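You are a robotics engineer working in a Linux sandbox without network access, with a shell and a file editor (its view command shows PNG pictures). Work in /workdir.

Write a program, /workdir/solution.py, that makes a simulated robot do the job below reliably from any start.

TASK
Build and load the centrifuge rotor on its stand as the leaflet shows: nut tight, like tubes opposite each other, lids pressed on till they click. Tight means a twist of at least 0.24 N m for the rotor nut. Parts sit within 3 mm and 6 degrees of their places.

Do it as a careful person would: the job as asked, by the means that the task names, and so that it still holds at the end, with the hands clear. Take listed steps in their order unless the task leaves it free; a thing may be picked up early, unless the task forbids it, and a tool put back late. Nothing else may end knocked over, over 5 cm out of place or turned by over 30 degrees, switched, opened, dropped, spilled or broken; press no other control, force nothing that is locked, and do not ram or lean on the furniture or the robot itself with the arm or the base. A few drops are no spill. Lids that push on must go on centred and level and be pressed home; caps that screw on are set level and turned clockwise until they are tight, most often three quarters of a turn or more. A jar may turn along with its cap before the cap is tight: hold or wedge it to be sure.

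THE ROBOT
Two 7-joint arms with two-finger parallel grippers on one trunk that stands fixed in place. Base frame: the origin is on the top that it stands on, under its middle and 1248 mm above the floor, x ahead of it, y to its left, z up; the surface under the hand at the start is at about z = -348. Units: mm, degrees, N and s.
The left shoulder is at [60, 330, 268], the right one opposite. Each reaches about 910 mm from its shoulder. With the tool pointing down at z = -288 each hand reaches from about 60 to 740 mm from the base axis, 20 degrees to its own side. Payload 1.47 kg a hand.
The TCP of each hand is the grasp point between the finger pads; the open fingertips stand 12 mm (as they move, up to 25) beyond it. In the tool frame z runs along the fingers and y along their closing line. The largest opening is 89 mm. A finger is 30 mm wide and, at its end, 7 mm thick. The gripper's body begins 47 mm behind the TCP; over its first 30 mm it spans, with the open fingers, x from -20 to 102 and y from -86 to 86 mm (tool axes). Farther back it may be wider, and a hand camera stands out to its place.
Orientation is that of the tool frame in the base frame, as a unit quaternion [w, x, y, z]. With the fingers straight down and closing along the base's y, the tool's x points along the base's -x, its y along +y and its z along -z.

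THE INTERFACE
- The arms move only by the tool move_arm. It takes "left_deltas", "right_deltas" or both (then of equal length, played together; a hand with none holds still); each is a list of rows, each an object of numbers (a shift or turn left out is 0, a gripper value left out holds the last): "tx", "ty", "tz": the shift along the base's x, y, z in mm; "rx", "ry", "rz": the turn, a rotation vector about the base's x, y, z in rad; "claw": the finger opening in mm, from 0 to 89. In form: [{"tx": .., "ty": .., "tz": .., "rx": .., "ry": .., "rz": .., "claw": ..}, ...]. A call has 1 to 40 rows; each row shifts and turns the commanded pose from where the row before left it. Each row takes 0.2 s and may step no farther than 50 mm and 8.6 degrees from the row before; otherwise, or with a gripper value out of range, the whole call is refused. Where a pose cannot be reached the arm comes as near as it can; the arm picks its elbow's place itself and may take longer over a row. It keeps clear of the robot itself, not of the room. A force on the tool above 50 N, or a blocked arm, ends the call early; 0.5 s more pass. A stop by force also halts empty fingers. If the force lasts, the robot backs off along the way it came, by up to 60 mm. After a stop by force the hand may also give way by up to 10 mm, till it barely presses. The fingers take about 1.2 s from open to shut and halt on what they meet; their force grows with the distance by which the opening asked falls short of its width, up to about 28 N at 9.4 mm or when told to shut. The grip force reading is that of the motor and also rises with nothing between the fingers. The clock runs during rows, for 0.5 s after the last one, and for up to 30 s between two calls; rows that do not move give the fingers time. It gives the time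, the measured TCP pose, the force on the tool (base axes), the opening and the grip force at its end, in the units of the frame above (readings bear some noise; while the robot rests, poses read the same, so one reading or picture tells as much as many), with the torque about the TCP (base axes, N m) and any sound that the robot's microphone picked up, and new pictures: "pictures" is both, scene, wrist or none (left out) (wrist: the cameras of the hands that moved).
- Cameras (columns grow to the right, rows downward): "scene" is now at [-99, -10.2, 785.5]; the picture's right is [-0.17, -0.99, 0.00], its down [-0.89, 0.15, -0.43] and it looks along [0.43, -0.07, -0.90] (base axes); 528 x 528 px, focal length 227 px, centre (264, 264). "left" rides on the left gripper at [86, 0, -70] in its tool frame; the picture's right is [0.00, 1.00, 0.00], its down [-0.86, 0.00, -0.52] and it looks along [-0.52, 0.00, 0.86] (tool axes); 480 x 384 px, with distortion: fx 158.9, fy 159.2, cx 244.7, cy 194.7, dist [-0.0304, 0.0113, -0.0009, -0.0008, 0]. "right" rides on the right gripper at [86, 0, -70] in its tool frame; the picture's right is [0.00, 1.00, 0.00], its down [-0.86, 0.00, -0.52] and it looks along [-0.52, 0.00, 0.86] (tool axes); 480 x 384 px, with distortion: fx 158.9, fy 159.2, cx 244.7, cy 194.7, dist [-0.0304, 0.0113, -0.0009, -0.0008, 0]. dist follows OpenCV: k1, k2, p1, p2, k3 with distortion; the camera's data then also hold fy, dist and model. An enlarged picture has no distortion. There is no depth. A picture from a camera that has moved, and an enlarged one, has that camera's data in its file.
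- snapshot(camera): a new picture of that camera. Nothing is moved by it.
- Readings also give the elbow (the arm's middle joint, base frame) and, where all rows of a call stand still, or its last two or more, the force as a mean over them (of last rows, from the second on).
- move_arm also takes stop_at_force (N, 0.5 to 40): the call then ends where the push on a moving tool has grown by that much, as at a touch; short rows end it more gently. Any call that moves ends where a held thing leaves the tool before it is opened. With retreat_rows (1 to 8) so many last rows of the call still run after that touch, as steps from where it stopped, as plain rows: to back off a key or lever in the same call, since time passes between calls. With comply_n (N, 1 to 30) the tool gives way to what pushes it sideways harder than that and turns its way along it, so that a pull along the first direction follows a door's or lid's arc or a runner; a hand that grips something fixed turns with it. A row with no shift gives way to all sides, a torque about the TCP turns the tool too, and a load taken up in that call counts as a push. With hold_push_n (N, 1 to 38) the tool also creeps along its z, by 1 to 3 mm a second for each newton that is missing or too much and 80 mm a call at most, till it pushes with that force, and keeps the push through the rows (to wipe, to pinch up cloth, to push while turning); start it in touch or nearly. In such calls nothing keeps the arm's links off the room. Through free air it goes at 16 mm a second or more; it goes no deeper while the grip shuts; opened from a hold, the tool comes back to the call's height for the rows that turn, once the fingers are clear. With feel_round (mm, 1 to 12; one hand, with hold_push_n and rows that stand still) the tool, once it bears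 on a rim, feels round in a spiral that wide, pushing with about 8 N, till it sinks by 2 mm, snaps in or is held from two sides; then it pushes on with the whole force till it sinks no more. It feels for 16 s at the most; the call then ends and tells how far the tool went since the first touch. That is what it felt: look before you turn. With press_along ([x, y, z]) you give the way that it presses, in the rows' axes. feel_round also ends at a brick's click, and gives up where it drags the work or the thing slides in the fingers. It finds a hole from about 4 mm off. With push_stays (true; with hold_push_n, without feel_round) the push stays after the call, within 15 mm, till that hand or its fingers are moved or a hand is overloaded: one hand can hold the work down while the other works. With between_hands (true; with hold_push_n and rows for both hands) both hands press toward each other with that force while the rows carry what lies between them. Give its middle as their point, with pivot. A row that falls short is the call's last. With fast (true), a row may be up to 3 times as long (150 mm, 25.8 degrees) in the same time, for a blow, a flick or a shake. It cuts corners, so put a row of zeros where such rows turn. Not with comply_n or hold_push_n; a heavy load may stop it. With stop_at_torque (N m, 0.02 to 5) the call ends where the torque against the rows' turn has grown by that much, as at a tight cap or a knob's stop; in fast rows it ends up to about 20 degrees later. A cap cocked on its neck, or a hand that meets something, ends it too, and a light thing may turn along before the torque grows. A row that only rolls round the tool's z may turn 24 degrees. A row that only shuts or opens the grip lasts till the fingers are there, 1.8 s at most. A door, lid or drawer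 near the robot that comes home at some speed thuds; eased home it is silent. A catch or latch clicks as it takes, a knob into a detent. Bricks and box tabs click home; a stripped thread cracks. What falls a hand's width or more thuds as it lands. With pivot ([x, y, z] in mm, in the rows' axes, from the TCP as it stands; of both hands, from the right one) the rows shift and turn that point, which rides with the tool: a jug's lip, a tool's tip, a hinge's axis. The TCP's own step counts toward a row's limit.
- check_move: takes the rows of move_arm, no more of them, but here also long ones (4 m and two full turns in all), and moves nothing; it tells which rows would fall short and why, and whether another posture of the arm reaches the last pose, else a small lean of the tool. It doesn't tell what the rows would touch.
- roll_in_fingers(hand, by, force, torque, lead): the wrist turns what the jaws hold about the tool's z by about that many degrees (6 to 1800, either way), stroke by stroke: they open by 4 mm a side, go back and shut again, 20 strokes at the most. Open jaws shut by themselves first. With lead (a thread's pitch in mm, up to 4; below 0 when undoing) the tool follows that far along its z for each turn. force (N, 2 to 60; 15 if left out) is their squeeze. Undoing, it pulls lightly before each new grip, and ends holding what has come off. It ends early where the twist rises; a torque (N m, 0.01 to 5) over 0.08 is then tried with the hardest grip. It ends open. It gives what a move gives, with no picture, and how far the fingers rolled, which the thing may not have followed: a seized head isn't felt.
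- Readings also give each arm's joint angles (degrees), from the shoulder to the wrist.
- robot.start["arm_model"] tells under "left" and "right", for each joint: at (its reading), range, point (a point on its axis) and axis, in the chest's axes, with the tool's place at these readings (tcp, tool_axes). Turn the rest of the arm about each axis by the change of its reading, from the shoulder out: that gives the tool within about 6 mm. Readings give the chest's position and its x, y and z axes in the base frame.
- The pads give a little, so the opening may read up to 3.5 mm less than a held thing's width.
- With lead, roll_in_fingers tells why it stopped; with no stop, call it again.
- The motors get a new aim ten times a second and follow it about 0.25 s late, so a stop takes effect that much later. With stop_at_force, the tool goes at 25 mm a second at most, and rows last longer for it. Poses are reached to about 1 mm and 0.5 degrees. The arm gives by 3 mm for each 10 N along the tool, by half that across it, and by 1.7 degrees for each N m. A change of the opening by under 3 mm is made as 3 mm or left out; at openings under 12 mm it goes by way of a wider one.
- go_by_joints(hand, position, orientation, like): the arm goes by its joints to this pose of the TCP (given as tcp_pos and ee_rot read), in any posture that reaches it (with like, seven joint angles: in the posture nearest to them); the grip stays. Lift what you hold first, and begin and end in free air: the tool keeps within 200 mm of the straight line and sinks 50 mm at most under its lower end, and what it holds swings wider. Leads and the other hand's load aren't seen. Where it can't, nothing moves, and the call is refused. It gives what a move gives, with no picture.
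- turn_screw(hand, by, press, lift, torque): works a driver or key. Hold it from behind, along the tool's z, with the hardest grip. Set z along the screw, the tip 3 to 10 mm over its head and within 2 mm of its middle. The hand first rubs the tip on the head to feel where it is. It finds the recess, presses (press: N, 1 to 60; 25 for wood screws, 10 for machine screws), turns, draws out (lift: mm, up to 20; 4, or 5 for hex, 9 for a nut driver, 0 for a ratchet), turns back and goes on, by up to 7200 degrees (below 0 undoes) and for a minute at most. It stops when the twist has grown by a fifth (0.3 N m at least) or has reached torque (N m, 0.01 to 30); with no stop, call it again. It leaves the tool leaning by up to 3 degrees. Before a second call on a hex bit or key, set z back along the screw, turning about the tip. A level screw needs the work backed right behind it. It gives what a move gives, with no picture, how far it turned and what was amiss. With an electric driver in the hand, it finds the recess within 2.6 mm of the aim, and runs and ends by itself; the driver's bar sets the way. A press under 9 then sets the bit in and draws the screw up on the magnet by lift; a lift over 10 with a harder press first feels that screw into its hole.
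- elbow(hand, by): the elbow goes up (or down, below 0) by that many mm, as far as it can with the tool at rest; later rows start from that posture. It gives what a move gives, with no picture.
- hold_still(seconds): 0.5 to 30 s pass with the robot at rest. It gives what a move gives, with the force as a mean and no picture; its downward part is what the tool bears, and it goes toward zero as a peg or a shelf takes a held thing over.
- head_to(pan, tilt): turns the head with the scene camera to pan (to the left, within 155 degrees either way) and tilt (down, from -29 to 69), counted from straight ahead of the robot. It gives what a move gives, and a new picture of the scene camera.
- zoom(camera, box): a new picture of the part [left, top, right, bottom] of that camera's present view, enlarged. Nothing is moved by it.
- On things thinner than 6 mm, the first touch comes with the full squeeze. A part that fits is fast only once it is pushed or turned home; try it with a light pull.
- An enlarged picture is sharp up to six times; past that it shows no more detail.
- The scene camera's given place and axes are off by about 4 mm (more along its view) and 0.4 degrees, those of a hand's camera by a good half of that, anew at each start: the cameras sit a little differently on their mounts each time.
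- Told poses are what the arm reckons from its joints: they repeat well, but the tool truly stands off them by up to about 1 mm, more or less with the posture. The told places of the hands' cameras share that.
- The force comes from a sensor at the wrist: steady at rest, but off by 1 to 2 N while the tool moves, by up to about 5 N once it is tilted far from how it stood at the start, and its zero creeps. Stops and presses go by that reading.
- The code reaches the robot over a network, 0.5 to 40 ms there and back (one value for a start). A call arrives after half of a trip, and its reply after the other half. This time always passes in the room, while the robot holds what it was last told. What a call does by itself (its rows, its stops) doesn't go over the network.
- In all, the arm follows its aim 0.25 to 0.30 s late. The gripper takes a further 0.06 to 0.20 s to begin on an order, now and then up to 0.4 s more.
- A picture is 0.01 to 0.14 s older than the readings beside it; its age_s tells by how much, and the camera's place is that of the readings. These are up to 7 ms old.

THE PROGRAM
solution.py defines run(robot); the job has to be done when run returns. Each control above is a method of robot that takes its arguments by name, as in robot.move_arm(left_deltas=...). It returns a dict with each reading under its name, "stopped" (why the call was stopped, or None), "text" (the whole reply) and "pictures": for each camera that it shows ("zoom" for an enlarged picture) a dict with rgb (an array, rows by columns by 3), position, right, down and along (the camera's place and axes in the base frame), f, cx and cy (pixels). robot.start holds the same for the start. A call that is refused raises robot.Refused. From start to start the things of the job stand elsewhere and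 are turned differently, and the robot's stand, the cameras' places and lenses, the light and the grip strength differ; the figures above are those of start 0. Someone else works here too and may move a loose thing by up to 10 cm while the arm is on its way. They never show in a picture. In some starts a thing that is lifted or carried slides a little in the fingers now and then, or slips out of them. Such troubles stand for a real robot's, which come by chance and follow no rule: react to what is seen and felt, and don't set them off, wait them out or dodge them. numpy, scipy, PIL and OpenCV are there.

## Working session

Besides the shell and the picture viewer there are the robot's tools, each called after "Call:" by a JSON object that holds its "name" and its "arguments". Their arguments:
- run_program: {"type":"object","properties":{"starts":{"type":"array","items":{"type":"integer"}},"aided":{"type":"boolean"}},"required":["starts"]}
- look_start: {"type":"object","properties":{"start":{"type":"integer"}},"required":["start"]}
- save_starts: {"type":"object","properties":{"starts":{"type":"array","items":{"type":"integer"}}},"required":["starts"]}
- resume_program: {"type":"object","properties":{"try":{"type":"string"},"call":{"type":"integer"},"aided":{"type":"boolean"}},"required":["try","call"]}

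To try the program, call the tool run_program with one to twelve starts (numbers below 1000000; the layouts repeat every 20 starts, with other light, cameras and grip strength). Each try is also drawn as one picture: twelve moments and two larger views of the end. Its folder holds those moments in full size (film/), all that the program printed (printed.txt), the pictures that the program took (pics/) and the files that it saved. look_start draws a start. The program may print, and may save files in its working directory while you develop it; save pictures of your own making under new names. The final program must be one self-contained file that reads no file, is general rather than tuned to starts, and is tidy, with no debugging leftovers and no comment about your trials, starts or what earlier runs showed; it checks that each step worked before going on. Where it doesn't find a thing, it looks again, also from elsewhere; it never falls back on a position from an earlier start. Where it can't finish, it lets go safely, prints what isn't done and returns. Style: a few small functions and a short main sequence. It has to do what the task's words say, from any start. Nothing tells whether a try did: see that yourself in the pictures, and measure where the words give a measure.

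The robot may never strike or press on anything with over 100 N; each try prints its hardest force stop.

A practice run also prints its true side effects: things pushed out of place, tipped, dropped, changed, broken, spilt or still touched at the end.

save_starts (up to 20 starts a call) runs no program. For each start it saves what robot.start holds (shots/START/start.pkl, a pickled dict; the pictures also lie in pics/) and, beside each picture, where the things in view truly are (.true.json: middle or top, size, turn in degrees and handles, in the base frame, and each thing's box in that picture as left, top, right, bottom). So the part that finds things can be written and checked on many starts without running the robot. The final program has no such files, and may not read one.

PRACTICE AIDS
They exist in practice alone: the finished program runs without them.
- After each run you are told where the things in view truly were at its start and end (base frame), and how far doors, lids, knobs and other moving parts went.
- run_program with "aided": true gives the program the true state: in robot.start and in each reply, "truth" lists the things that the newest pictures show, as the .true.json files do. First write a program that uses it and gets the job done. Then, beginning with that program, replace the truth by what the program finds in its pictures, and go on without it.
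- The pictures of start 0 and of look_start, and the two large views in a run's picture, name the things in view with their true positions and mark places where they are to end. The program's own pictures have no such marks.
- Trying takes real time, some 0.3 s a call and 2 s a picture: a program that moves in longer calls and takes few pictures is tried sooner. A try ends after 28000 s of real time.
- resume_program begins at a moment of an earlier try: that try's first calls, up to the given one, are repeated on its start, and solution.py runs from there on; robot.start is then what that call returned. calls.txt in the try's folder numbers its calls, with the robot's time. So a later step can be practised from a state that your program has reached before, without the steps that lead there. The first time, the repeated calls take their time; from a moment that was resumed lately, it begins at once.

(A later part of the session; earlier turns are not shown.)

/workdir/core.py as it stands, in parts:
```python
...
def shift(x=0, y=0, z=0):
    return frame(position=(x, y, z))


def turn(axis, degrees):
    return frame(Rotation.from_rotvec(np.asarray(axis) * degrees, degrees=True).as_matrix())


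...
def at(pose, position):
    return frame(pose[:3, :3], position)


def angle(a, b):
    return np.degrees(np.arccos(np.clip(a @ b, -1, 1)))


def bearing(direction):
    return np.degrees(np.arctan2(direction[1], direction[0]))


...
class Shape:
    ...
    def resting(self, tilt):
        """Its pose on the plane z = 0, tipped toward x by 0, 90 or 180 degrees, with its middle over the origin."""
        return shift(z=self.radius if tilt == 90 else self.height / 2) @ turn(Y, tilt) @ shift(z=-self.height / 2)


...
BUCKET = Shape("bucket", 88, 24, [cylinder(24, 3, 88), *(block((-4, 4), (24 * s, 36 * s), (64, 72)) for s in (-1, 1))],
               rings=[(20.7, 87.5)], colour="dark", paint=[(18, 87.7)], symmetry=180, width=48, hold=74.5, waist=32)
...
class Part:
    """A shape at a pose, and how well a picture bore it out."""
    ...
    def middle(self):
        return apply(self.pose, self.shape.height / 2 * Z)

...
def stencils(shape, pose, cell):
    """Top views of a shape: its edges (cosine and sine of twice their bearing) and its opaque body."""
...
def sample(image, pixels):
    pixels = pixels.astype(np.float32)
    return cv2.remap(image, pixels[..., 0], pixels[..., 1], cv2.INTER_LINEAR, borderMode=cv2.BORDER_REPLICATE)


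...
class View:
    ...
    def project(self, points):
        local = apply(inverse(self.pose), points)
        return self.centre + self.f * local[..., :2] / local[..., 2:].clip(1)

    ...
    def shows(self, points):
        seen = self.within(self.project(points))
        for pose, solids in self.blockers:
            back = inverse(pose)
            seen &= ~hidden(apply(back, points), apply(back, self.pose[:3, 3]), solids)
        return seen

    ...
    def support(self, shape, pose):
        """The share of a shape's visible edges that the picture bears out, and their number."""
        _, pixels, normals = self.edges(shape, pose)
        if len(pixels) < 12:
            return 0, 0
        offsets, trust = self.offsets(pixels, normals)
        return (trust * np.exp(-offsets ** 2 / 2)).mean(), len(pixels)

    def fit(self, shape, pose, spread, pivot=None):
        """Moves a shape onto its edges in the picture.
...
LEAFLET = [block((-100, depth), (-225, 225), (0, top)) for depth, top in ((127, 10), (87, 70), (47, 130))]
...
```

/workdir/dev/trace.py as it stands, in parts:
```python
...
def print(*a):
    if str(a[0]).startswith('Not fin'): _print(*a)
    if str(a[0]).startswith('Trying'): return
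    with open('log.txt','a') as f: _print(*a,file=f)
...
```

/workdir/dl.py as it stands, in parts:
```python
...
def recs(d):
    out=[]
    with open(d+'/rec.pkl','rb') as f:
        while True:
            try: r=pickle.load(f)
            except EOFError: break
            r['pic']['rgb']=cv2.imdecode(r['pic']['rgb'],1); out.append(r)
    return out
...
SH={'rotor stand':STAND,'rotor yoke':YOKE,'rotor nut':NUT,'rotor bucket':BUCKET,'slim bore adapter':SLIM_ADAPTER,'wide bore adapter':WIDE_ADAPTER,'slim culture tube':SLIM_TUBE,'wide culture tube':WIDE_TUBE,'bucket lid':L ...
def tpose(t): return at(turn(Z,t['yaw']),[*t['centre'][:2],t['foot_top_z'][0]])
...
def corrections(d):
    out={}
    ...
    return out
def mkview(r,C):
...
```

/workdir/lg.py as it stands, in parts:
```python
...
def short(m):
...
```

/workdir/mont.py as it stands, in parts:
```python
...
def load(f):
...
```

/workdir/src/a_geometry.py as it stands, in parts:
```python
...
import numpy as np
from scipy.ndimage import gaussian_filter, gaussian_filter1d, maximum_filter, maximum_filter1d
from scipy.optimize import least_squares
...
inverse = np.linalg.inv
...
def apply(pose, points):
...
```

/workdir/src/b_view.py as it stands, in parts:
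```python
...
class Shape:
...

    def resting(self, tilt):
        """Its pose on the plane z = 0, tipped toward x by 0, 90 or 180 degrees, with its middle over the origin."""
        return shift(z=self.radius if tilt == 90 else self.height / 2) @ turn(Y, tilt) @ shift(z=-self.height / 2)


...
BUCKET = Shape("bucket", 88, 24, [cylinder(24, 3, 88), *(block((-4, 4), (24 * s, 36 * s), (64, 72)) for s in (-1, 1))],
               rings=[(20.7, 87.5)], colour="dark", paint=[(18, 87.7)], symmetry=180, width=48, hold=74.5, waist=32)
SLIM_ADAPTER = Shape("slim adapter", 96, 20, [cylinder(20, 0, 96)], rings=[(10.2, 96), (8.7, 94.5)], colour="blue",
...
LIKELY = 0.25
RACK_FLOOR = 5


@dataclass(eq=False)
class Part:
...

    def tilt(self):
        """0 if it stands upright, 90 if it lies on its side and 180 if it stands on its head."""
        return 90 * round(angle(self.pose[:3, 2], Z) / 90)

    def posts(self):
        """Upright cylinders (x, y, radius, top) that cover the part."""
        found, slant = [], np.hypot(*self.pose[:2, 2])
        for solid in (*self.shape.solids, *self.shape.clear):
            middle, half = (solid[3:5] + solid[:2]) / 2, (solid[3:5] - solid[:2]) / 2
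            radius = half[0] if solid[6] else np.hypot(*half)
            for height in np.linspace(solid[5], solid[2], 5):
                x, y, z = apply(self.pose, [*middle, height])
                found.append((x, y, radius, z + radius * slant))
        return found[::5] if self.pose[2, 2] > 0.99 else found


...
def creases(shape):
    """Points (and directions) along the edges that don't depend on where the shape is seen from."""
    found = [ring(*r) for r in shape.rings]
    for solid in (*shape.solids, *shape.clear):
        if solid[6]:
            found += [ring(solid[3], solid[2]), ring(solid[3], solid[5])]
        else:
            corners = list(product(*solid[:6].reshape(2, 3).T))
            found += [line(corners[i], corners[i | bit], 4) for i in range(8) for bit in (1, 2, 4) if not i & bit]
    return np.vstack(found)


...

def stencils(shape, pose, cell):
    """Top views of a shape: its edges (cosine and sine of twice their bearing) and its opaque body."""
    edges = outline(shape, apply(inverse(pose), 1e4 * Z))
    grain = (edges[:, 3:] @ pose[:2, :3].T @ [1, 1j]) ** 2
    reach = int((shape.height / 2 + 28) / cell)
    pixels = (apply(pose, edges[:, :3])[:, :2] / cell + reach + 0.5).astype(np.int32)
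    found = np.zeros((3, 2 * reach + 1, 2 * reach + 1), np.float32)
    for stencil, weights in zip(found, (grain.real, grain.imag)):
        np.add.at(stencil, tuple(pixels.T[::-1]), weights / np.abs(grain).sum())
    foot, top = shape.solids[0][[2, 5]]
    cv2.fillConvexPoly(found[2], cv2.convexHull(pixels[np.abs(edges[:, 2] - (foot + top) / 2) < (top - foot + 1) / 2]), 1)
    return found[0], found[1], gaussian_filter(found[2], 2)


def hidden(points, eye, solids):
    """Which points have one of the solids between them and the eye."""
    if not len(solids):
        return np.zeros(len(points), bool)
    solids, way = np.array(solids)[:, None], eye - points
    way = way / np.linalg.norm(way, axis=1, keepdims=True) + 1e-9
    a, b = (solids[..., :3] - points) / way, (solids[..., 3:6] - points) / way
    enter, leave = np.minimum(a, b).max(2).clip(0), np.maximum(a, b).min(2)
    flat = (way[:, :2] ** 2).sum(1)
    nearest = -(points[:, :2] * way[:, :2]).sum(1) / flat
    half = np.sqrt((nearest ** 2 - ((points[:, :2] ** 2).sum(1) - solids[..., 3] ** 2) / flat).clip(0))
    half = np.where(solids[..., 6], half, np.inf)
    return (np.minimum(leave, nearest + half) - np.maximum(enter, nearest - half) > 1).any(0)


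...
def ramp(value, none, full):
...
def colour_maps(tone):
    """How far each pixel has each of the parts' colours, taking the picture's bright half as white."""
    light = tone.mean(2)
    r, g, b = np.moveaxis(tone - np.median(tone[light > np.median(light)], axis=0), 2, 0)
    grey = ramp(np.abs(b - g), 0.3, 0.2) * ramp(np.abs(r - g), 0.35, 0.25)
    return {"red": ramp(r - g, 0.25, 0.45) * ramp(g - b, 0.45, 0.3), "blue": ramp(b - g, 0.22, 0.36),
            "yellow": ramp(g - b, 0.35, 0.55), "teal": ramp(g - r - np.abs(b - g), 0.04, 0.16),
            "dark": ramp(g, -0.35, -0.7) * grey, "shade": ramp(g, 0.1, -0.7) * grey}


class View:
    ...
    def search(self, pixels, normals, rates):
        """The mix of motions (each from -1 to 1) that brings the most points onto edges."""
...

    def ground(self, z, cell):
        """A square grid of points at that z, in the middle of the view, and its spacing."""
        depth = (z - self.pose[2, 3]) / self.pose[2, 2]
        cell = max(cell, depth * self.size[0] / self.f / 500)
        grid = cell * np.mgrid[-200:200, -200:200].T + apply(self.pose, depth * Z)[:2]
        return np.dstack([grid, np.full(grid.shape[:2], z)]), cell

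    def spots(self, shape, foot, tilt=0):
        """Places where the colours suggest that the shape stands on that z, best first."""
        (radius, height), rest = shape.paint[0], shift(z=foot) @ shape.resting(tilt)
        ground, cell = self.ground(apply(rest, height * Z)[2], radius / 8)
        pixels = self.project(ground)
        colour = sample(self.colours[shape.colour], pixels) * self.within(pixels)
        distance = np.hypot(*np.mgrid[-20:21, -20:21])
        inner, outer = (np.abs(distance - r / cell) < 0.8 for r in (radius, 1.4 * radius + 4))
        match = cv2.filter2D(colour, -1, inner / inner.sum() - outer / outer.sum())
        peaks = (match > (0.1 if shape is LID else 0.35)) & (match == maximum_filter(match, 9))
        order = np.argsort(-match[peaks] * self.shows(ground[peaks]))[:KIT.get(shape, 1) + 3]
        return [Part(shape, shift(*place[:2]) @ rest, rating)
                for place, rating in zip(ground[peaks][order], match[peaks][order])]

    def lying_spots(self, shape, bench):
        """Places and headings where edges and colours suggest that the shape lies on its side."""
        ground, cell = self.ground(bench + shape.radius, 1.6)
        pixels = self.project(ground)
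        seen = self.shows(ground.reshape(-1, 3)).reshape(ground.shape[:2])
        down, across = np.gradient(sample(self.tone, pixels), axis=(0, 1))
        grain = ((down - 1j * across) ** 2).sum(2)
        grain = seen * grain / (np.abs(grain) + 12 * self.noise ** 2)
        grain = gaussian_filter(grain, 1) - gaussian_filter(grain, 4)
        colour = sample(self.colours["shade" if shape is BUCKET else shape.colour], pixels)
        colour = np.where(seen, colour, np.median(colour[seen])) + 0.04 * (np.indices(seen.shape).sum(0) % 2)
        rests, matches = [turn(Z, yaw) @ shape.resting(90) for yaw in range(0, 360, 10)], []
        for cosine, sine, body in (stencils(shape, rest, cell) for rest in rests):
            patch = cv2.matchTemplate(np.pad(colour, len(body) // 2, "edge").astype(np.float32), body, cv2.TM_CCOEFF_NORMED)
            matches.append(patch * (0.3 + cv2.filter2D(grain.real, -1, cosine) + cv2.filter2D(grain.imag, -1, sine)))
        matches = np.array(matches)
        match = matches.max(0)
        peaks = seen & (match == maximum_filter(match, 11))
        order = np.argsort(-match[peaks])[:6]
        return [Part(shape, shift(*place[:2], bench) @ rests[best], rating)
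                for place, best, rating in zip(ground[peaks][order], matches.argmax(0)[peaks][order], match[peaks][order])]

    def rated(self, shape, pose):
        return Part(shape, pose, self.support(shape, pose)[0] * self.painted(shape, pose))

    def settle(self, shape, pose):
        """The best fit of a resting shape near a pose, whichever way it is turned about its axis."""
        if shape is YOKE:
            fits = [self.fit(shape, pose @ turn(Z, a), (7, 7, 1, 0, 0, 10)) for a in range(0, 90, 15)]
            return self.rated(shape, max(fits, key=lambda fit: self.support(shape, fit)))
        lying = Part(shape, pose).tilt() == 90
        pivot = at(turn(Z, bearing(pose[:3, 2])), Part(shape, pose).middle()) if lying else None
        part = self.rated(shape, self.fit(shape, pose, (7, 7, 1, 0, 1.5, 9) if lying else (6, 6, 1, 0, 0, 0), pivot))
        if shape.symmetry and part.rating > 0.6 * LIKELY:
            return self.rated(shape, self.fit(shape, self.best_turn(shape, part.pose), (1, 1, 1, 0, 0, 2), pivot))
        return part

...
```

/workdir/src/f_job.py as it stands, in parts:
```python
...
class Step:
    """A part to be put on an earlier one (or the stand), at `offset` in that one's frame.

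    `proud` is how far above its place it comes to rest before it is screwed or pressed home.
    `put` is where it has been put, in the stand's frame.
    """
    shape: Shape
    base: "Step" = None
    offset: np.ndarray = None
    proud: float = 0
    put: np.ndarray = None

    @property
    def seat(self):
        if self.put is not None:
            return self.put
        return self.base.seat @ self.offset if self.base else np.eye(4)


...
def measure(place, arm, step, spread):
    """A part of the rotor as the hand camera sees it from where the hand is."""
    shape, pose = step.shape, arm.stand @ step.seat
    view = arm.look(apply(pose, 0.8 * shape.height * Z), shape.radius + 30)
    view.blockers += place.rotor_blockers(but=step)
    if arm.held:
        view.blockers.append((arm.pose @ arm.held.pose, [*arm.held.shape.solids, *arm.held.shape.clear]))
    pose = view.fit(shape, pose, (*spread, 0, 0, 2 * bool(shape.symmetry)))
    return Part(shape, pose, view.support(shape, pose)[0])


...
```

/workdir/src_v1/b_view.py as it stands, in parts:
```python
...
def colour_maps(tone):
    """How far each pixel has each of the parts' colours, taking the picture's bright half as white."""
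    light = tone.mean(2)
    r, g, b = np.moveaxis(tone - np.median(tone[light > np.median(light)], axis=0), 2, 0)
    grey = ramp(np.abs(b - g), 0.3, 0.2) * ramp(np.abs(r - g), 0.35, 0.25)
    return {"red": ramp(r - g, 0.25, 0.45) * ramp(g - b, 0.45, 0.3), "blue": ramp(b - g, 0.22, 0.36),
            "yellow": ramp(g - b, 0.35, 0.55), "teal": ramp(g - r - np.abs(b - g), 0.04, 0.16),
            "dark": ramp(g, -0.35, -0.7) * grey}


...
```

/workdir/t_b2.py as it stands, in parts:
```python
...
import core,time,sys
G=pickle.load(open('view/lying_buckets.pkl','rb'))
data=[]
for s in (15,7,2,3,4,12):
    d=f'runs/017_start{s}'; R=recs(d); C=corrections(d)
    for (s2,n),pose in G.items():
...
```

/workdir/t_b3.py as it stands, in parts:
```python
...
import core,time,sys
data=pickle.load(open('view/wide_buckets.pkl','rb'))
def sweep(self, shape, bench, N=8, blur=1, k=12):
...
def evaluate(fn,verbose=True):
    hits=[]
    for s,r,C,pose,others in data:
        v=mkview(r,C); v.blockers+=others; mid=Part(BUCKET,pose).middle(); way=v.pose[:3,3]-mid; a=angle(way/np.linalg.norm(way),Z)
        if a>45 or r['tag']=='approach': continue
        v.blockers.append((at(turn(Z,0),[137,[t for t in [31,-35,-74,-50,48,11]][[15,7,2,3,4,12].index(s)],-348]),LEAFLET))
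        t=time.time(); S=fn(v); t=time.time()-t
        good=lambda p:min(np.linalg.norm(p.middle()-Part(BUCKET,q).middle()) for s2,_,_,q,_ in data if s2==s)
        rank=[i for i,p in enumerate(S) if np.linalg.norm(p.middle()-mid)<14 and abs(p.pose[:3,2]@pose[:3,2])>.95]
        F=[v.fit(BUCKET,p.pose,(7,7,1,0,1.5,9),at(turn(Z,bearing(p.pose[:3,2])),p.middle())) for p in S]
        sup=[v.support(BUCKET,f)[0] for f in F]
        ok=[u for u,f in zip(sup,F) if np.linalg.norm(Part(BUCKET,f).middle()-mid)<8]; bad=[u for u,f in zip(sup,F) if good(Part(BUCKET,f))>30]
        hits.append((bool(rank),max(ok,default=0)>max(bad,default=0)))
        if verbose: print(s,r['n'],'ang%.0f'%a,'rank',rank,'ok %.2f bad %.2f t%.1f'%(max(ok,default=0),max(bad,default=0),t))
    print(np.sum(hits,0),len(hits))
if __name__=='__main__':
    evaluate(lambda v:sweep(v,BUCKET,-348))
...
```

View /workdir/view/m.png

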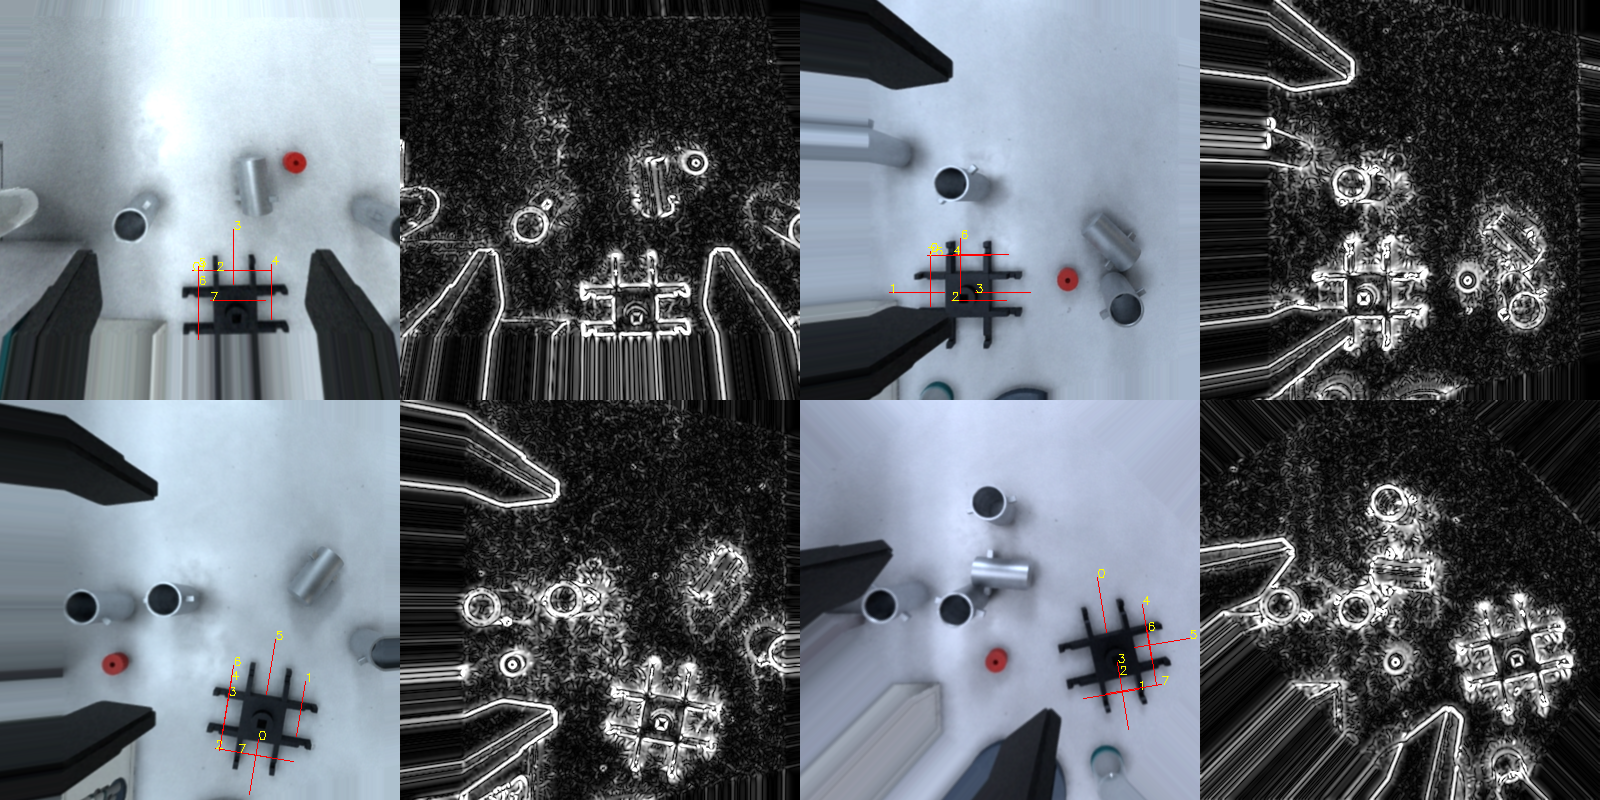

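```bash
cd /workdir && export OMP_NUM_THREADS=1 OPENBLAS_NUM_THREADS=1 && cat > t_b5.py <<'E'
from dl import *
from scipy.ndimage import minimum_filter
import os,time
data=pickle.load(open('view/wide_buckets.pkl','rb'))
shape=BUCKET; bench=-348
if not os.path.exists('view/wb_cache.pkl'):
    c=[]
    for s,r,C,pose,others in data:
        v=mkview(r,C); v.blockers+=others; mid=Part(BUCKET,pose).middle(); way=v.pose[:3,3]-mid; a=angle(way/np.linalg.norm(way),Z)
        if a>36 or r['tag']=='approach': continue
        v.blockers.append((at(turn(Z,0),[137,[31,-35,-74,-50,48,11][[15,7,2,3,4,12].index(s)],-348]),LEAFLET))
        ground, cell = v.ground(bench + shape.radius, 1.6); eye=v.pose[:3,3]
        floor=eye+(ground[::4,::4]-eye)*(eye[2]-bench)/(eye[2]-ground[0,0,2])
        seen=v.shows(floor.reshape(-1,3)).reshape(floor.shape[:2]); seen=np.kron(minimum_filter(seen,3),np.ones((4,4)))>0
        c.append((s,r['n'],a,v,ground,cell,seen,pose,[q for s2,_,_,q,_ in data if s2==s]))
    pickle.dump(c,open('view/wb_cache.pkl','wb'))
cache_=pickle.load(open('view/wb_cache.pkl','rb'))
rests=[turn(Z, yaw) @ shape.resting(90) for yaw in range(0, 180, 10)]; ST=[stencils(shape,r,1.6) for r in rests]
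def cands(v,ground,cell,seen,mode,blur=1,k=12,N=8):
    px=v.project(ground); tone=sample(v.tone,px)
    down, across = np.gradient(tone, axis=(0, 1))
    grain = ((down - 1j * across) ** 2).sum(2); raw = seen * grain / (np.abs(grain) + k * v.noise ** 2)
    g = (gaussian_filter(raw, blur) - gaussian_filter(raw, 4*blur)).astype(np.complex64); raw=raw.astype(np.complex64)
    M=[]
    for (cosine,sine,body),rest in zip(ST,rests):
        e=cv2.filter2D(g.real, -1, cosine) + cv2.filter2D(g.imag, -1, sine)
        d=complex(*rest[:2,2])**2
        along=cv2.filter2D((raw*np.conj(d)).real,-1,body/body.sum())
        busy=cv2.filter2D(np.abs(raw),-1,body/body.sum())
        M.append({'e':e,'along':along,'busy':busy,'e*along':e*along.clip(0),'e+along':e+along,'e+.3along':e+.3*along,'e*busy':e*busy}[mode])
    M=np.array(M); m=M.max(0); peaks=seen&(m==maximum_filter(m,11)); o=np.argsort(-m[peaks])[:N]
    return [Part(shape, shift(*p[:2], bench) @ rests[b], q) for p,b,q in zip(ground[peaks][o], M.argmax(0)[peaks][o], m[peaks][o])]
if __name__=='__main__':
  for mode,blur,k in (('e',1,12),('e',1.5,12),('along',1,12),('along',1,50),('e*along',1,12),('e+along',1,12),('e+.3along',1,12),('e+.3along',1,50),('e*busy',1,12)):
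    out=[]
    for s,n,a,v,ground,cell,seen,pose,allp in cache_:
        S=cands(v,ground,cell,seen,mode,blur,k); mid=Part(BUCKET,pose).middle()
        r=[(i,np.linalg.norm(p.middle()-mid)) for i,p in enumerate(S) if np.linalg.norm(p.middle()-mid)<25 and abs(p.pose[:3,2]@pose[:3,2])>.95]
        out.append('%d:%.0f'%r[0] if r else '-')
    print(mode,blur,k,' '.join(out))
  print(' '.join('%.0f'%c[2] for c in cache_))
E
time python3 t_b5.py
```

```text
e 1 12 5:21 - - 6:4 - - - - - 4:7 - - 0:1 0:16 0:10 1:4 0:9 0:6 - 0:22 - 1:13 0:9 2:2 -
e 1.5 12 2:21 1:22 - - - - - - - - - - 0:13 0:22 0:10 0:12 0:9 - - 0:22 1:22 0:15 0:9 3:2 3:22
along 1 12 0:16 1:7 1:3 1:17 1:4 0:10 0:11 0:11 1:16 0:9 0:10 0:13 0:12 0:10 0:5 0:11 0:9 0:14 0:16 0:4 0:8 0:9 0:12 0:5 0:21
along 1 50 0:16 1:7 1:3 1:4 1:4 0:9 0:13 0:15 1:15 0:9 0:9 0:9 0:12 0:8 0:6 0:10 0:8 0:12 0:18 0:6 0:8 0:10 0:12 0:5 0:22
e*along 1 12 0:21 1:5 0:5 0:4 0:9 0:1 1:19 1:18 3:19 0:7 2:13 0:1 0:1 0:16 0:10 0:8 0:9 0:6 0:18 0:2 0:16 0:13 0:9 0:2 0:21
e+along 1 12 0:21 1:5 1:3 0:4 0:4 0:1 0:18 2:3 2:15 0:7 1:14 0:1 0:13 0:14 0:10 0:8 0:9 0:6 0:18 0:2 0:6 0:13 0:11 0:2 0:21
e+.3along 1 12 0:21 1:5 0:5 0:4 0:9 0:1 2:10 1:18 - 0:7 4:13 0:1 0:1 0:16 0:10 0:8 0:9 0:6 1:18 0:2 0:6 0:13 0:9 0:2 0:21
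e+.3along 1 50 0:22 2:5 1:2 0:4 2:4 0:1 4:17 3:18 - 0:7 6:13 0:1 0:1 0:16 0:10 0:8 0:9 0:6 2:18 0:3 0:6 0:13 0:9 0:2 2:19
e*busy 1 12 1:21 1:22 5:5 0:4 3:9 0:1 - - - 0:7 - 0:1 0:1 0:16 0:10 0:4 0:9 0:6 2:18 0:22 1:23 0:13 0:9 4:2 0:21
17 31 10 4 15 17 30 34 23 17 21 18 14 11 17 18 18 20 35 23 26 12 33 33 33
real	1m50.153s
user	1m46.188s
sys	0m3.046s
```

```bash
cd /workdir && python3 - <<'E'
import re
p='src/b_view.py'; s=open(p).read()
a=s.index('def stencils('); b=s.index('def hidden(')
s=s[:a]+'''@cache
def footprints(shape, yaw):
    """Top views of the shape as it lies on its side: of all of it, and of its coloured body."""
    reach, back = int((shape.height / 2 + 28) / CELL), inverse(turn(Z, yaw) @ shape.resting(90))
    grid = np.pad(CELL * np.mgrid[-reach:reach + 1, -reach:reach + 1].T, ((0, 0), (0, 0), (0, 1)))
    covered = [hidden(apply(back, grid.reshape(-1, 3)), apply(back, 1e4 * Z), solids).reshape(grid.shape[:2])
               for solids in (shape.bulk, shape.solids)]
    return [gaussian_filter(cover / cover.sum(), 2).astype(np.float32) for cover in covered]


'''+s[b:]
s=s.replace('''    def resting(self, tilt):''','''    @property
    def bulk(self):
        return [*self.solids, *self.clear]

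    def resting(self, tilt):''')
s=s.replace('(*self.shape.solids, *self.shape.clear)','self.shape.bulk').replace('(*shape.solids, *shape.clear)','shape.bulk')
s=s.replace('RACK_FLOOR = 5\n','RACK_FLOOR = 5\nCELL = 1.6\n')
s=s.replace('''"dark": ramp(g, -0.35, -0.7) * grey, "shade": ramp(g, 0.1, -0.7) * grey}''','''"dark": ramp(g, -0.35, -0.7) * grey}''')
s=s.replace('''rings=[(20.7, 87.5)], colour''','''rings=[(20.7, 87.5), (21, 0)], colour''')
a=s.index('    def ground(self'); b=s.index('    def spots(')
s=s[:a]+'''    def ground(self, z, cell):
        """A square grid of points at that z, in the middle of the view."""
        depth = (z - self.pose[2, 3]) / self.pose[2, 2]
        grid = cell * np.mgrid[-200:200, -200:200].T + apply(self.pose, depth * Z)[:2]
        return np.dstack([grid, np.full(grid.shape[:2], z)])

'''+s[b:]
s=s.replace('''        ground, cell = self.ground(apply(rest, height * Z)[2], radius / 8)
''','''        z = apply(rest, height * Z)[2]
        cell = max(radius / 8, (z - self.pose[2, 3]) / self.pose[2, 2] * self.size[0] / self.f / 500)
        ground = self.ground(z, cell)
''')
a=s.index('    def lying_spots('); b=s.index('    def rated(')
s=s[:a]+'''    def lying_spots(self, shape, bench):
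        """Places where its colour, and streaks of light and shade along it, suggest that the shape lies on its side."""
        ground, eye = self.ground(bench + shape.radius, CELL), self.pose[:3, 3]
        pixels, behind = self.project(ground), eye + (ground - eye) * (eye[2] - bench) / (eye[2] - ground[0, 0, 2])
        seen = minimum_filter(self.shows(behind.reshape(-1, 3)).reshape(ground.shape[:2]), 9)
        down, across = np.gradient(sample(self.tone, pixels), axis=(0, 1))
        grain = ((down - 1j * across) ** 2).sum(2)
        grain = seen * grain / (np.abs(grain) + 12 * self.noise ** 2)
        colour = seen * sample(self.colours[shape.colour], pixels)
        yaws, matches = np.arange(0, 360, 10), []
        for yaw in yaws:
            whole, body = footprints(shape, yaw)
            streaks = cv2.filter2D((grain * np.exp(-2j * np.radians(yaw))).real, -1, whole)
            patch = cv2.filter2D(colour, -1, body - gaussian_filter(body, 8)).clip(0)
            matches.append(streaks if shape is BUCKET else patch * (0.3 + streaks))
        match, best = np.max(matches, 0), yaws[np.argmax(matches, 0)]
        peaks = seen & (match > 0.01) & (match == maximum_filter(match, 15))
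        return [Part(shape, shift(*place[:2], bench) @ turn(Z, yaw) @ shape.resting(90))
                for _, yaw, *place in sorted(zip(-match[peaks], best[peaks], *ground[peaks].T))[:4]]

'''+s[b:]
s=s.replace('''    def settle(self, shape, pose):
        """The best fit of a resting shape near a pose, whichever way it is turned about its axis."""''','''    def settle(self, shape, pose, reach=7):
        """The best fit of a resting shape near a pose, whichever way it is turned about its axis."""''')
s=s.replace('(7, 7, 1, 0, 1.5, 9) if lying','(reach, reach, 1, 0, 1.5, 9) if lying')
s=s.replace('''    def tilt(self):''','''    def reversed(self):
        return Part(self.shape, self.pose @ shift(z=self.shape.height) @ turn(Y, 180))

    def tilt(self):''')
open(p,'w').write(s)
p='src/a_geometry.py'; s=open(p).read()
s=s.replace('maximum_filter, maximum_filter1d','maximum_filter, maximum_filter1d, minimum_filter'); open(p,'w').write(s)
p='src/f_job.py'; s=open(p).read()
s=s.replace('[*arm.held.shape.solids, *arm.held.shape.clear]','arm.held.shape.bulk'); open(p,'w').write(s)
E
python3 build.py && cat > t_lie.py <<'E'
"""wide-view detection of lying parts on recorded pictures"""
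from dl import *
import os,time,sys
if not os.path.exists('view/lying.pkl'):
    data=[]
    for d in sorted(glob.glob('runs/017_*')+glob.glob('runs/015_start7')+glob.glob('runs/015_start1[15]')):
        R=recs(d); C=corrections(d); cnt={}; sy=float(re.search(r'stand \[\s*\S+\s+(\S+)',open(d+'/log.txt').read().split('corr')[1])[1])
        for r in R:
            if r['cam']=='scene' or not 270<r['pic']['f']<300 or r['tag'] not in('after','','drop'): continue
            v=mkview(r,C)
            for t in r['truth'] or []:
                if t['name'] in SH and 70<t['tilt']<110 and t['centre'][2]>-400:
                    c=np.array(t['centre']); way=v.pose[:3,3]-c; a=angle(way/np.linalg.norm(way),Z); key=(t['name'],tuple((c/30).round()))
                    if a<32 and v.shows(c+np.array([[45,0,0],[-45,0,0],[0,45,0],[0,-45,0]])).all() and cnt.get(key,0)<2:
                        cnt[key]=cnt.get(key,0)+1; data.append((d,r,C,t,a,sy))
    pickle.dump(data,open('view/lying.pkl','wb'))
data=pickle.load(open('view/lying.pkl','rb'))
def prepared(d,r,C,t,a,sy):
    v=mkview(r,C); known=[Part(SH[o['name']],tpose(o)) for o in r['truth'] if o['name'] in SH and o['tilt']<5]
    v.blockers+=[(p.pose,p.shape.bulk) for p in known]+[(shift(137,sy,-348),LEAFLET)]; return v,known
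if __name__=='__main__':
  for item in data:
    d,r,C,t,a,sy=item; shape=SH[t['name']]; c=np.array(t['centre'])
    if sys.argv[1:] and sys.argv[1] not in shape.name: continue
    v,known=prepared(*item); t0=time.time(); S=v.lying_spots(shape,-348); t1=time.time()
    F=[v.settle(shape,e.pose,16) for p in S for e in (p,p.reversed())]; t2=time.time()
    dist=lambda p:np.linalg.norm(p.middle()-c)
    others=[np.array(o['centre']) for o in r['truth'] if o['name']==t['name'] and o['tilt']>45]
    ok=max([f for f in F if dist(f)<12],key=lambda f:f.rating,default=None); bad=[f.rating for f in F if min(np.linalg.norm(f.middle()-o) for o in others)>=12]
    print(d[5:],r['n'],shape.name,t['tilt'],'a%.0f'%a,'spots',' '.join('%.0f'%dist(p) for p in S),'| ok',ok and '%.2f d%.0f'%(ok.rating,dist(ok)),'bad %.2f'%max(bad,default=0),'t%.1f %.1f'%(t1-t0,t2-t1))
E
export OMP_NUM_THREADS=1 OPENBLAS_NUM_THREADS=1; time python3 t_lie.py
```

```text
015_start15 298 bucket 90 a19 spots 15 401 383 330 | ok 0.17 d3 bad 0.12 t2.8 0.7
015_start15 304 bucket 90 a22 spots 11 478 465 382 | ok 0.28 d2 bad 0.28 t2.4 2.2
015_start15 411 slim adapter 90 a14 spots 4 | ok 0.63 d1 bad 0.00 t2.5 0.1
015_start15 411 wide tube 89 a23 spots 11 110 105 104 | ok 0.48 d2 bad 0.17 t2.5 0.4
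015_start15 417 slim adapter 90 a18 spots 3 | ok 0.69 d2 bad 0.00 t2.4 0.1
015_start15 417 wide tube 89 a26 spots 10 109 103 103 | ok 0.48 d2 bad 0.19 t2.7 0.4
015_start7 367 bucket 90 a17 spots 12 179 402 172 | ok 0.42 d1 bad 0.19 t2.7 1.1
015_start7 374 bucket 90 a20 spots 14 183 185 315 | ok 0.42 d4 bad 0.15 t2.1 1.0
017_start12 477 bucket 90 a12 spots 10 151 372 111 | ok None bad 0.33 t2.5 1.8
017_start12 1024 bucket 90 a13 spots 12 73 362 144 | ok 0.42 d5 bad 0.19 t2.4 1.4
017_start12 1380 bucket 79 a18 spots 163 15 444 254 | ok 0.29 d9 bad 0.18 t2.2 2.0
017_start12 1441 bucket 79 a7 spots 168 9 68 161 | ok 0.34 d9 bad 0.16 t2.3 2.0
017_start15 154 wide tube 89 a16 spots 10 102 36 | ok 0.51 d3 bad 0.09 t2.5 0.3
017_start15 180 bucket 90 a17 spots 17 403 403 219 | ok 0.24 d6 bad 0.27 t2.2 1.3
017_start15 260 wide tube 89 a27 spots 10 106 36 | ok 0.51 d3 bad 0.19 t2.4 0.3
017_start15 260 lid 92 a25 spots 18 103 98 96 | ok 0.34 d7 bad 0.10 t2.7 0.5
017_start15 263 lid 92 a26 spots 19 56 34 53 | ok 0.54 d2 bad 0.09 t2.5 0.5
017_start15 473 bucket 90 a17 spots 11 266 387 184 | ok 0.40 d4 bad 0.39 t2.1 2.3
017_start15 473 bucket 90 a31 spots 254 18 381 410 | ok 0.46 d2 bad 0.39 t2.2 2.3
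017_start15 556 wide adapter 90 a25 spots 7 227 | ok 0.66 d1 bad 0.00 t2.4 0.2
017_start15 562 wide adapter 90 a23 spots 7 79 61 224 | ok 0.64 d1 bad 0.16 t2.2 0.3
017_start2 764 bucket 90 a11 spots 11 384 306 278 | ok 0.34 d2 bad 0.22 t2.4 1.8
017_start2 887 wide adapter 90 a12 spots 1 | ok 0.65 d2 bad 0.00 t2.3 0.1
017_start2 890 wide adapter 90 a7 spots 1 | ok 0.64 d2 bad 0.00 t2.4 0.1
017_start2 959 slim adapter 90 a21 spots 5 | ok 0.55 d0 bad 0.00 t2.3 0.1
017_start2 962 slim adapter 90 a24 spots 4 | ok 0.47 d1 bad 0.00 t2.3 0.1
017_start3 159 wide tube 89 a18 spots 6 | ok 0.36 d1 bad 0.00 t2.4 0.1
017_start3 159 lid 92 a29 spots 231 12 52 249 | ok 0.44 d1 bad 0.03 t2.6 0.5
017_start3 162 lid 92 a28 spots 11 55 50 192 | ok 0.41 d2 bad 0.05 t2.7 0.5
017_start3 199 wide tube 89 a15 spots 7 | ok 0.33 d1 bad 0.00 t2.5 0.1
017_start3 513 wide adapter 90 a15 spots 5 | ok 0.52 d1 bad 0.00 t2.3 0.1
017_start3 516 wide adapter 90 a17 spots 4 | ok 0.52 d2 bad 0.00 t2.3 0.1
017_start3 636 bucket 90 a17 spots 11 105 97 139 | ok 0.45 d3 bad 0.15 t2.2 1.0
017_start3 695 bucket 90 a18 spots 10 107 59 91 | ok 0.43 d3 bad 0.20 t2.2 1.7
017_start4 156 wide adapter 90 a18 spots 2 | ok 0.56 d1 bad 0.00 t2.5 0.1
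017_start4 161 wide adapter 90 a25 spots 6 66 | ok 0.56 d1 bad 0.10 t2.4 0.2
017_start4 202 wide adapter 90 a9 spots 6 | ok 0.65 d3 bad 0.00 t2.4 0.1
017_start4 243 wide adapter 90 a11 spots 5 | ok 0.59 d2 bad 0.00 t2.4 0.1
017_start4 830 slim adapter 90 a15 spots 6 | ok 0.62 d2 bad 0.00 t2.4 0.1
017_start4 833 slim adapter 90 a19 spots 6 | ok 0.57 d3 bad 0.00 t2.4 0.1
017_start4 942 wide tube 89 a11 spots 7 390 410 368 | ok 0.40 d2 bad 0.07 t2.5 0.4
017_start5 160 wide adapter 90 a20 spots 7 | ok 0.61 d2 bad 0.00 t2.4 0.1
017_start5 163 wide adapter 90 a15 spots 5 56 | ok 0.54 d1 bad 0.14 t2.4 0.1
017_start5 804 slim adapter 90 a12 spots 5 | ok 0.61 d1 bad 0.00 t2.3 0.1
017_start5 807 slim adapter 90 a17 spots 5 | ok 0.67 d1 bad 0.00 t2.4 0.1
017_start7 153 slim adapter 90 a10 spots 3 | ok 0.76 d3 bad 0.00 t2.4 0.1
017_start7 156 slim adapter 90 a6 spots 2 | ok 0.78 d3 bad 0.00 t2.5 0.1
017_start7 372 wide adapter 90 a20 spots 5 | ok 0.64 d3 bad 0.00 t2.4 0.1
017_start7 376 wide adapter 90 a15 spots 5 | ok 0.59 d3 bad 0.00 t2.3 0.1
017_start7 680 slim tube 88 a13 spots 204 13 188 182 | ok 0.36 d3 bad 0.24 t2.8 0.3
017_start7 683 slim tube 88 a9 spots 204 13 190 183 | ok 0.30 d3 bad 0.21 t2.4 0.3
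017_start7 756 slim tube 88 a23 spots 8 201 180 167 | ok 0.41 d4 bad 0.23 t2.3 0.3
017_start7 759 slim tube 88 a19 spots 8 204 164 195 | ok 0.41 d4 bad 0.20 t2.3 0.3
017_start7 834 bucket 90 a14 spots 9 327 361 67 | ok 0.39 d1 bad 0.12 t2.2 1.0
017_start9 180 wide tube 88 a18 spots 4 101 95 84 | ok 0.25 d2 bad 0.21 t2.4 0.4
017_start9 183 wide tube 88 a16 spots 3 102 98 | ok 0.27 d2 bad 0.26 t2.4 0.3
017_start9 276 wide adapter 90 a18 spots 25 | ok 0.31 d10 bad 0.00 t2.5 0.1
017_start9 280 wide adapter 90 a13 spots 24 | ok 0.41 d6 bad 0.00 t2.3 0.1
017_start9 377 slim adapter 85 a19 spots 9 276 220 234 | ok 0.61 d5 bad 0.15 t2.4 0.3
017_start9 382 slim adapter 85 a21 spots 9 264 225 208 | ok 0.62 d6 bad 0.08 t2.3 0.3
real	3m9.806s
user	2m47.255s
sys	0m20.534s
```

```bash
cd /workdir && export OMP_NUM_THREADS=1 OPENBLAS_NUM_THREADS=1 && cat > t_b6.py <<'E'
from dl import *
import time,os
G=pickle.load(open('view/lying_buckets.pkl','rb'))
if not os.path.exists('view/close_b.pkl'):
    D=[]
    for s in (15,7,2,3,4,12):
        d=f'runs/017_start{s}'; R=recs(d); C=corrections(d); ex=[r for r in R if r['tag']=='extra']
        for g in ([ex[:6],ex[6:]] if s==15 else [ex[:6]]):
            D+=[(s,r,C,G[(s,g[0]['n'])]) for r in g[::2]]
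    pickle.dump(D,open('view/close_b.pkl','wb'))
D=pickle.load(open('view/close_b.pkl','rb')); W=[(s,r,C,p) for s,r,C,p,o in pickle.load(open('view/wide_buckets.pkl','rb')) if r['tag']!='approach']
def trial(f,D,n=4):
    rng=np.random.default_rng(1); ok=[]; t=time.time()
    for s,r,C,pose in D:
        v=mkview(r,C); mid=Part(BUCKET,pose).middle(); k=0
        for i in range(n):
            a=rng.uniform(0,6.28); p=shift(*(mid[:2]+rng.uniform(5,16)*np.array([np.cos(a),np.sin(a)])),-348)@turn(Z,bearing(pose[:3,2])+rng.uniform(-7,7))@BUCKET.resting(90)
            q=f(v,p); k+=np.linalg.norm(Part(BUCKET,q).middle()-mid)<4.5 and angle(q[:3,2],pose[:3,2])<3
        ok.append(k)
    return '%.2f %s t%.2f'%(np.mean(ok)/n,''.join(map(str,ok)),(time.time()-t)/n/len(D))
piv=lambda p:at(turn(Z,bearing(p[:3,2])),Part(BUCKET,p).middle())
import dataclasses
PLAIN=dataclasses.replace(BUCKET,solids=BUCKET.solids[:1],rings=[(20.7,87.5)])
def multi(v,p,sh,d,reach):
    F=[v.fit(sh,piv(p)@shift(a,b)@inverse(piv(p))@p,(reach,reach,1,0,1.5,9),piv(p)) for a,b in d]
    return max(F,key=lambda f:v.support(sh,f))
for name,f in (('r16',lambda v,p:v.fit(BUCKET,p,(16,16,1,0,1.5,9),piv(p))),('plain16',lambda v,p:v.fit(PLAIN,p,(16,16,1,0,1.5,9),piv(p))),
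   ('plain16 noz',lambda v,p:v.fit(PLAIN,p,(16,16,0,0,0,9),piv(p))),
   ('multi4',lambda v,p:multi(v,p,BUCKET,list(product((-8,8),(-8,8))),8)),('multi4plain',lambda v,p:multi(v,p,PLAIN,list(product((-8,8),(-8,8))),8))):
    print(name,'close',trial(f,D),'| wide',trial(f,W))
E
time python3 t_b6.py
```

```text
r16 close 0.99 444444444444444444434 t0.04 | wide 0.79 2443444444434443304431013424 t0.03
plain16 close 1.00 444444444444444444444 t0.03 | wide 0.73 2444444444444343403400013304 t0.02
plain16 noz close 1.00 444444444444444444444 t0.02 | wide 0.73 2444444444444344403401013104 t0.02
multi4 close 1.00 444444444444444444444 t0.13 | wide 0.82 3444444434344143404442234404 t0.12
multi4plain close 1.00 444444444444444444444 t0.09 | wide 0.79 4444444434444443404432012204 t0.09
real	1m3.646s
user	1m2.366s
sys	0m0.460s
```

```bash
cd /workdir && export OMP_NUM_THREADS=1 OPENBLAS_NUM_THREADS=1 && python3 show.py runs/017_start7 4 556-572 940-945 978-982 | cut -c1-150
```

```text
(no output)
```

View /workdir/view/m.png

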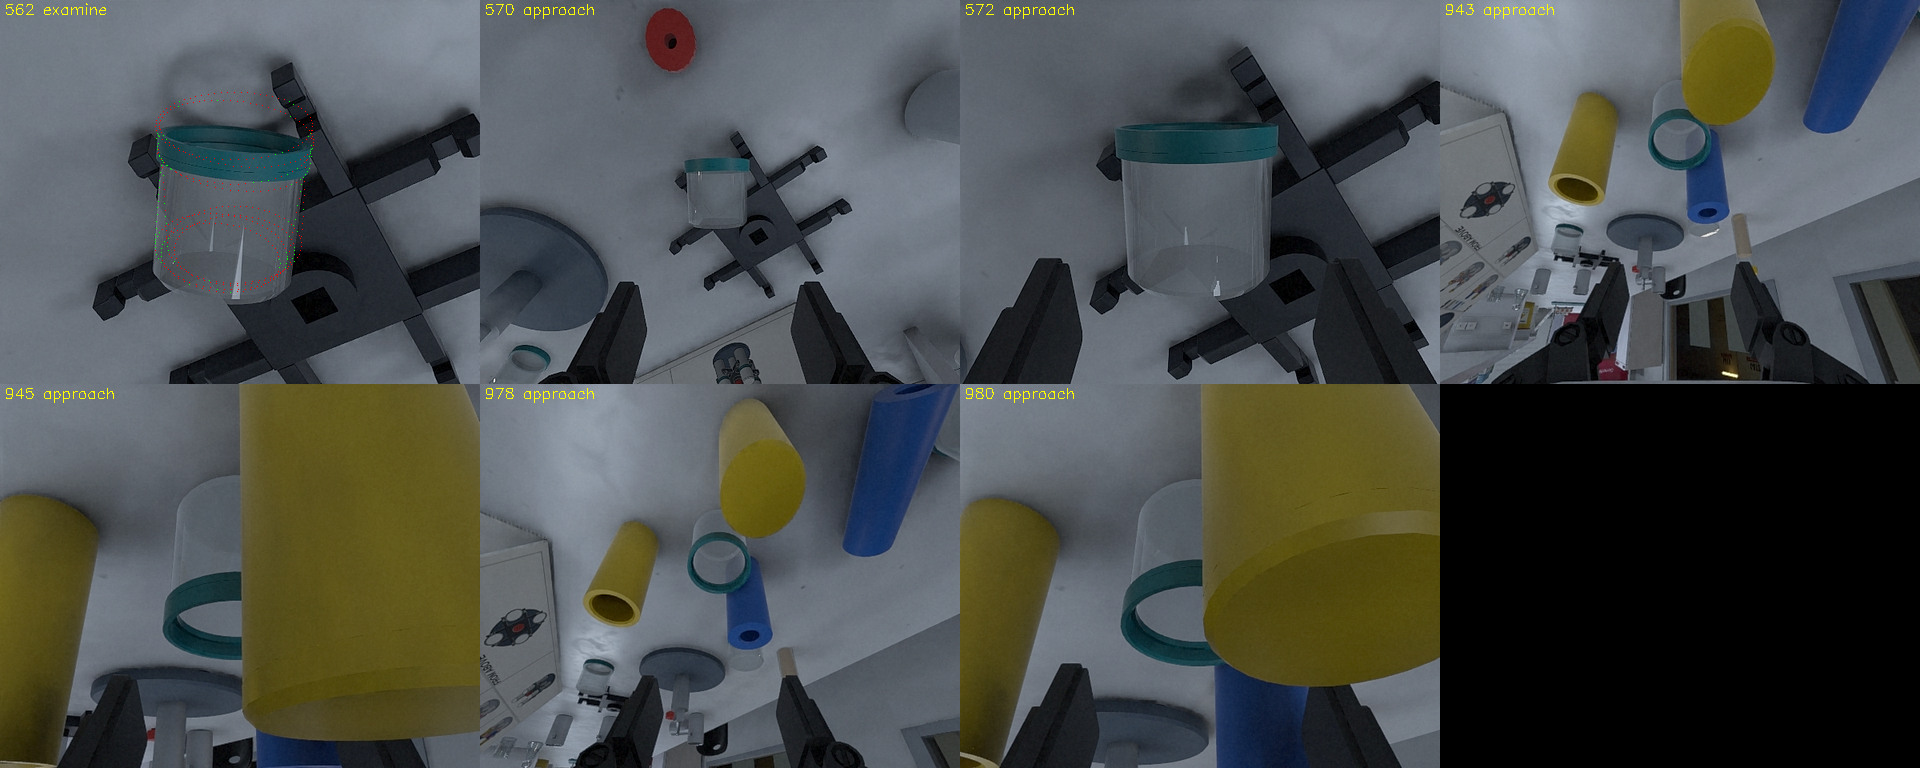

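```bash
cd /workdir && export OMP_NUM_THREADS=1 OPENBLAS_NUM_THREADS=1 && python3 show.py runs/017_start7 4 393-436 | cut -c1-150
```

```text
400 examine tcp [ 278.7  272.8 -167.5] yaw 45.6 wide bore adapter [244.0, 234.0, -328.0] 135.0 90
408 examine tcp [ 241.8  180.5 -167.7] yaw -89.6 wide bore adapter [244.0, 234.0, -328.0] 135.0 90
417 approach tcp [ 260.   251.8 -167.4] yaw 45.4 wide bore adapter [244.0, 234.0, -328.0] 135.0 90
419 approach tcp [ 260.4  252.1 -269.5] yaw 45.5 wide bore adapter [244.0, 234.0, -328.0] 135.0 90
433 look_at_held tcp [ 413.4  300.9 -134.6] yaw -150.2 wide bore adapter [403.0, 298.0, -159.0] 15.0 179
```

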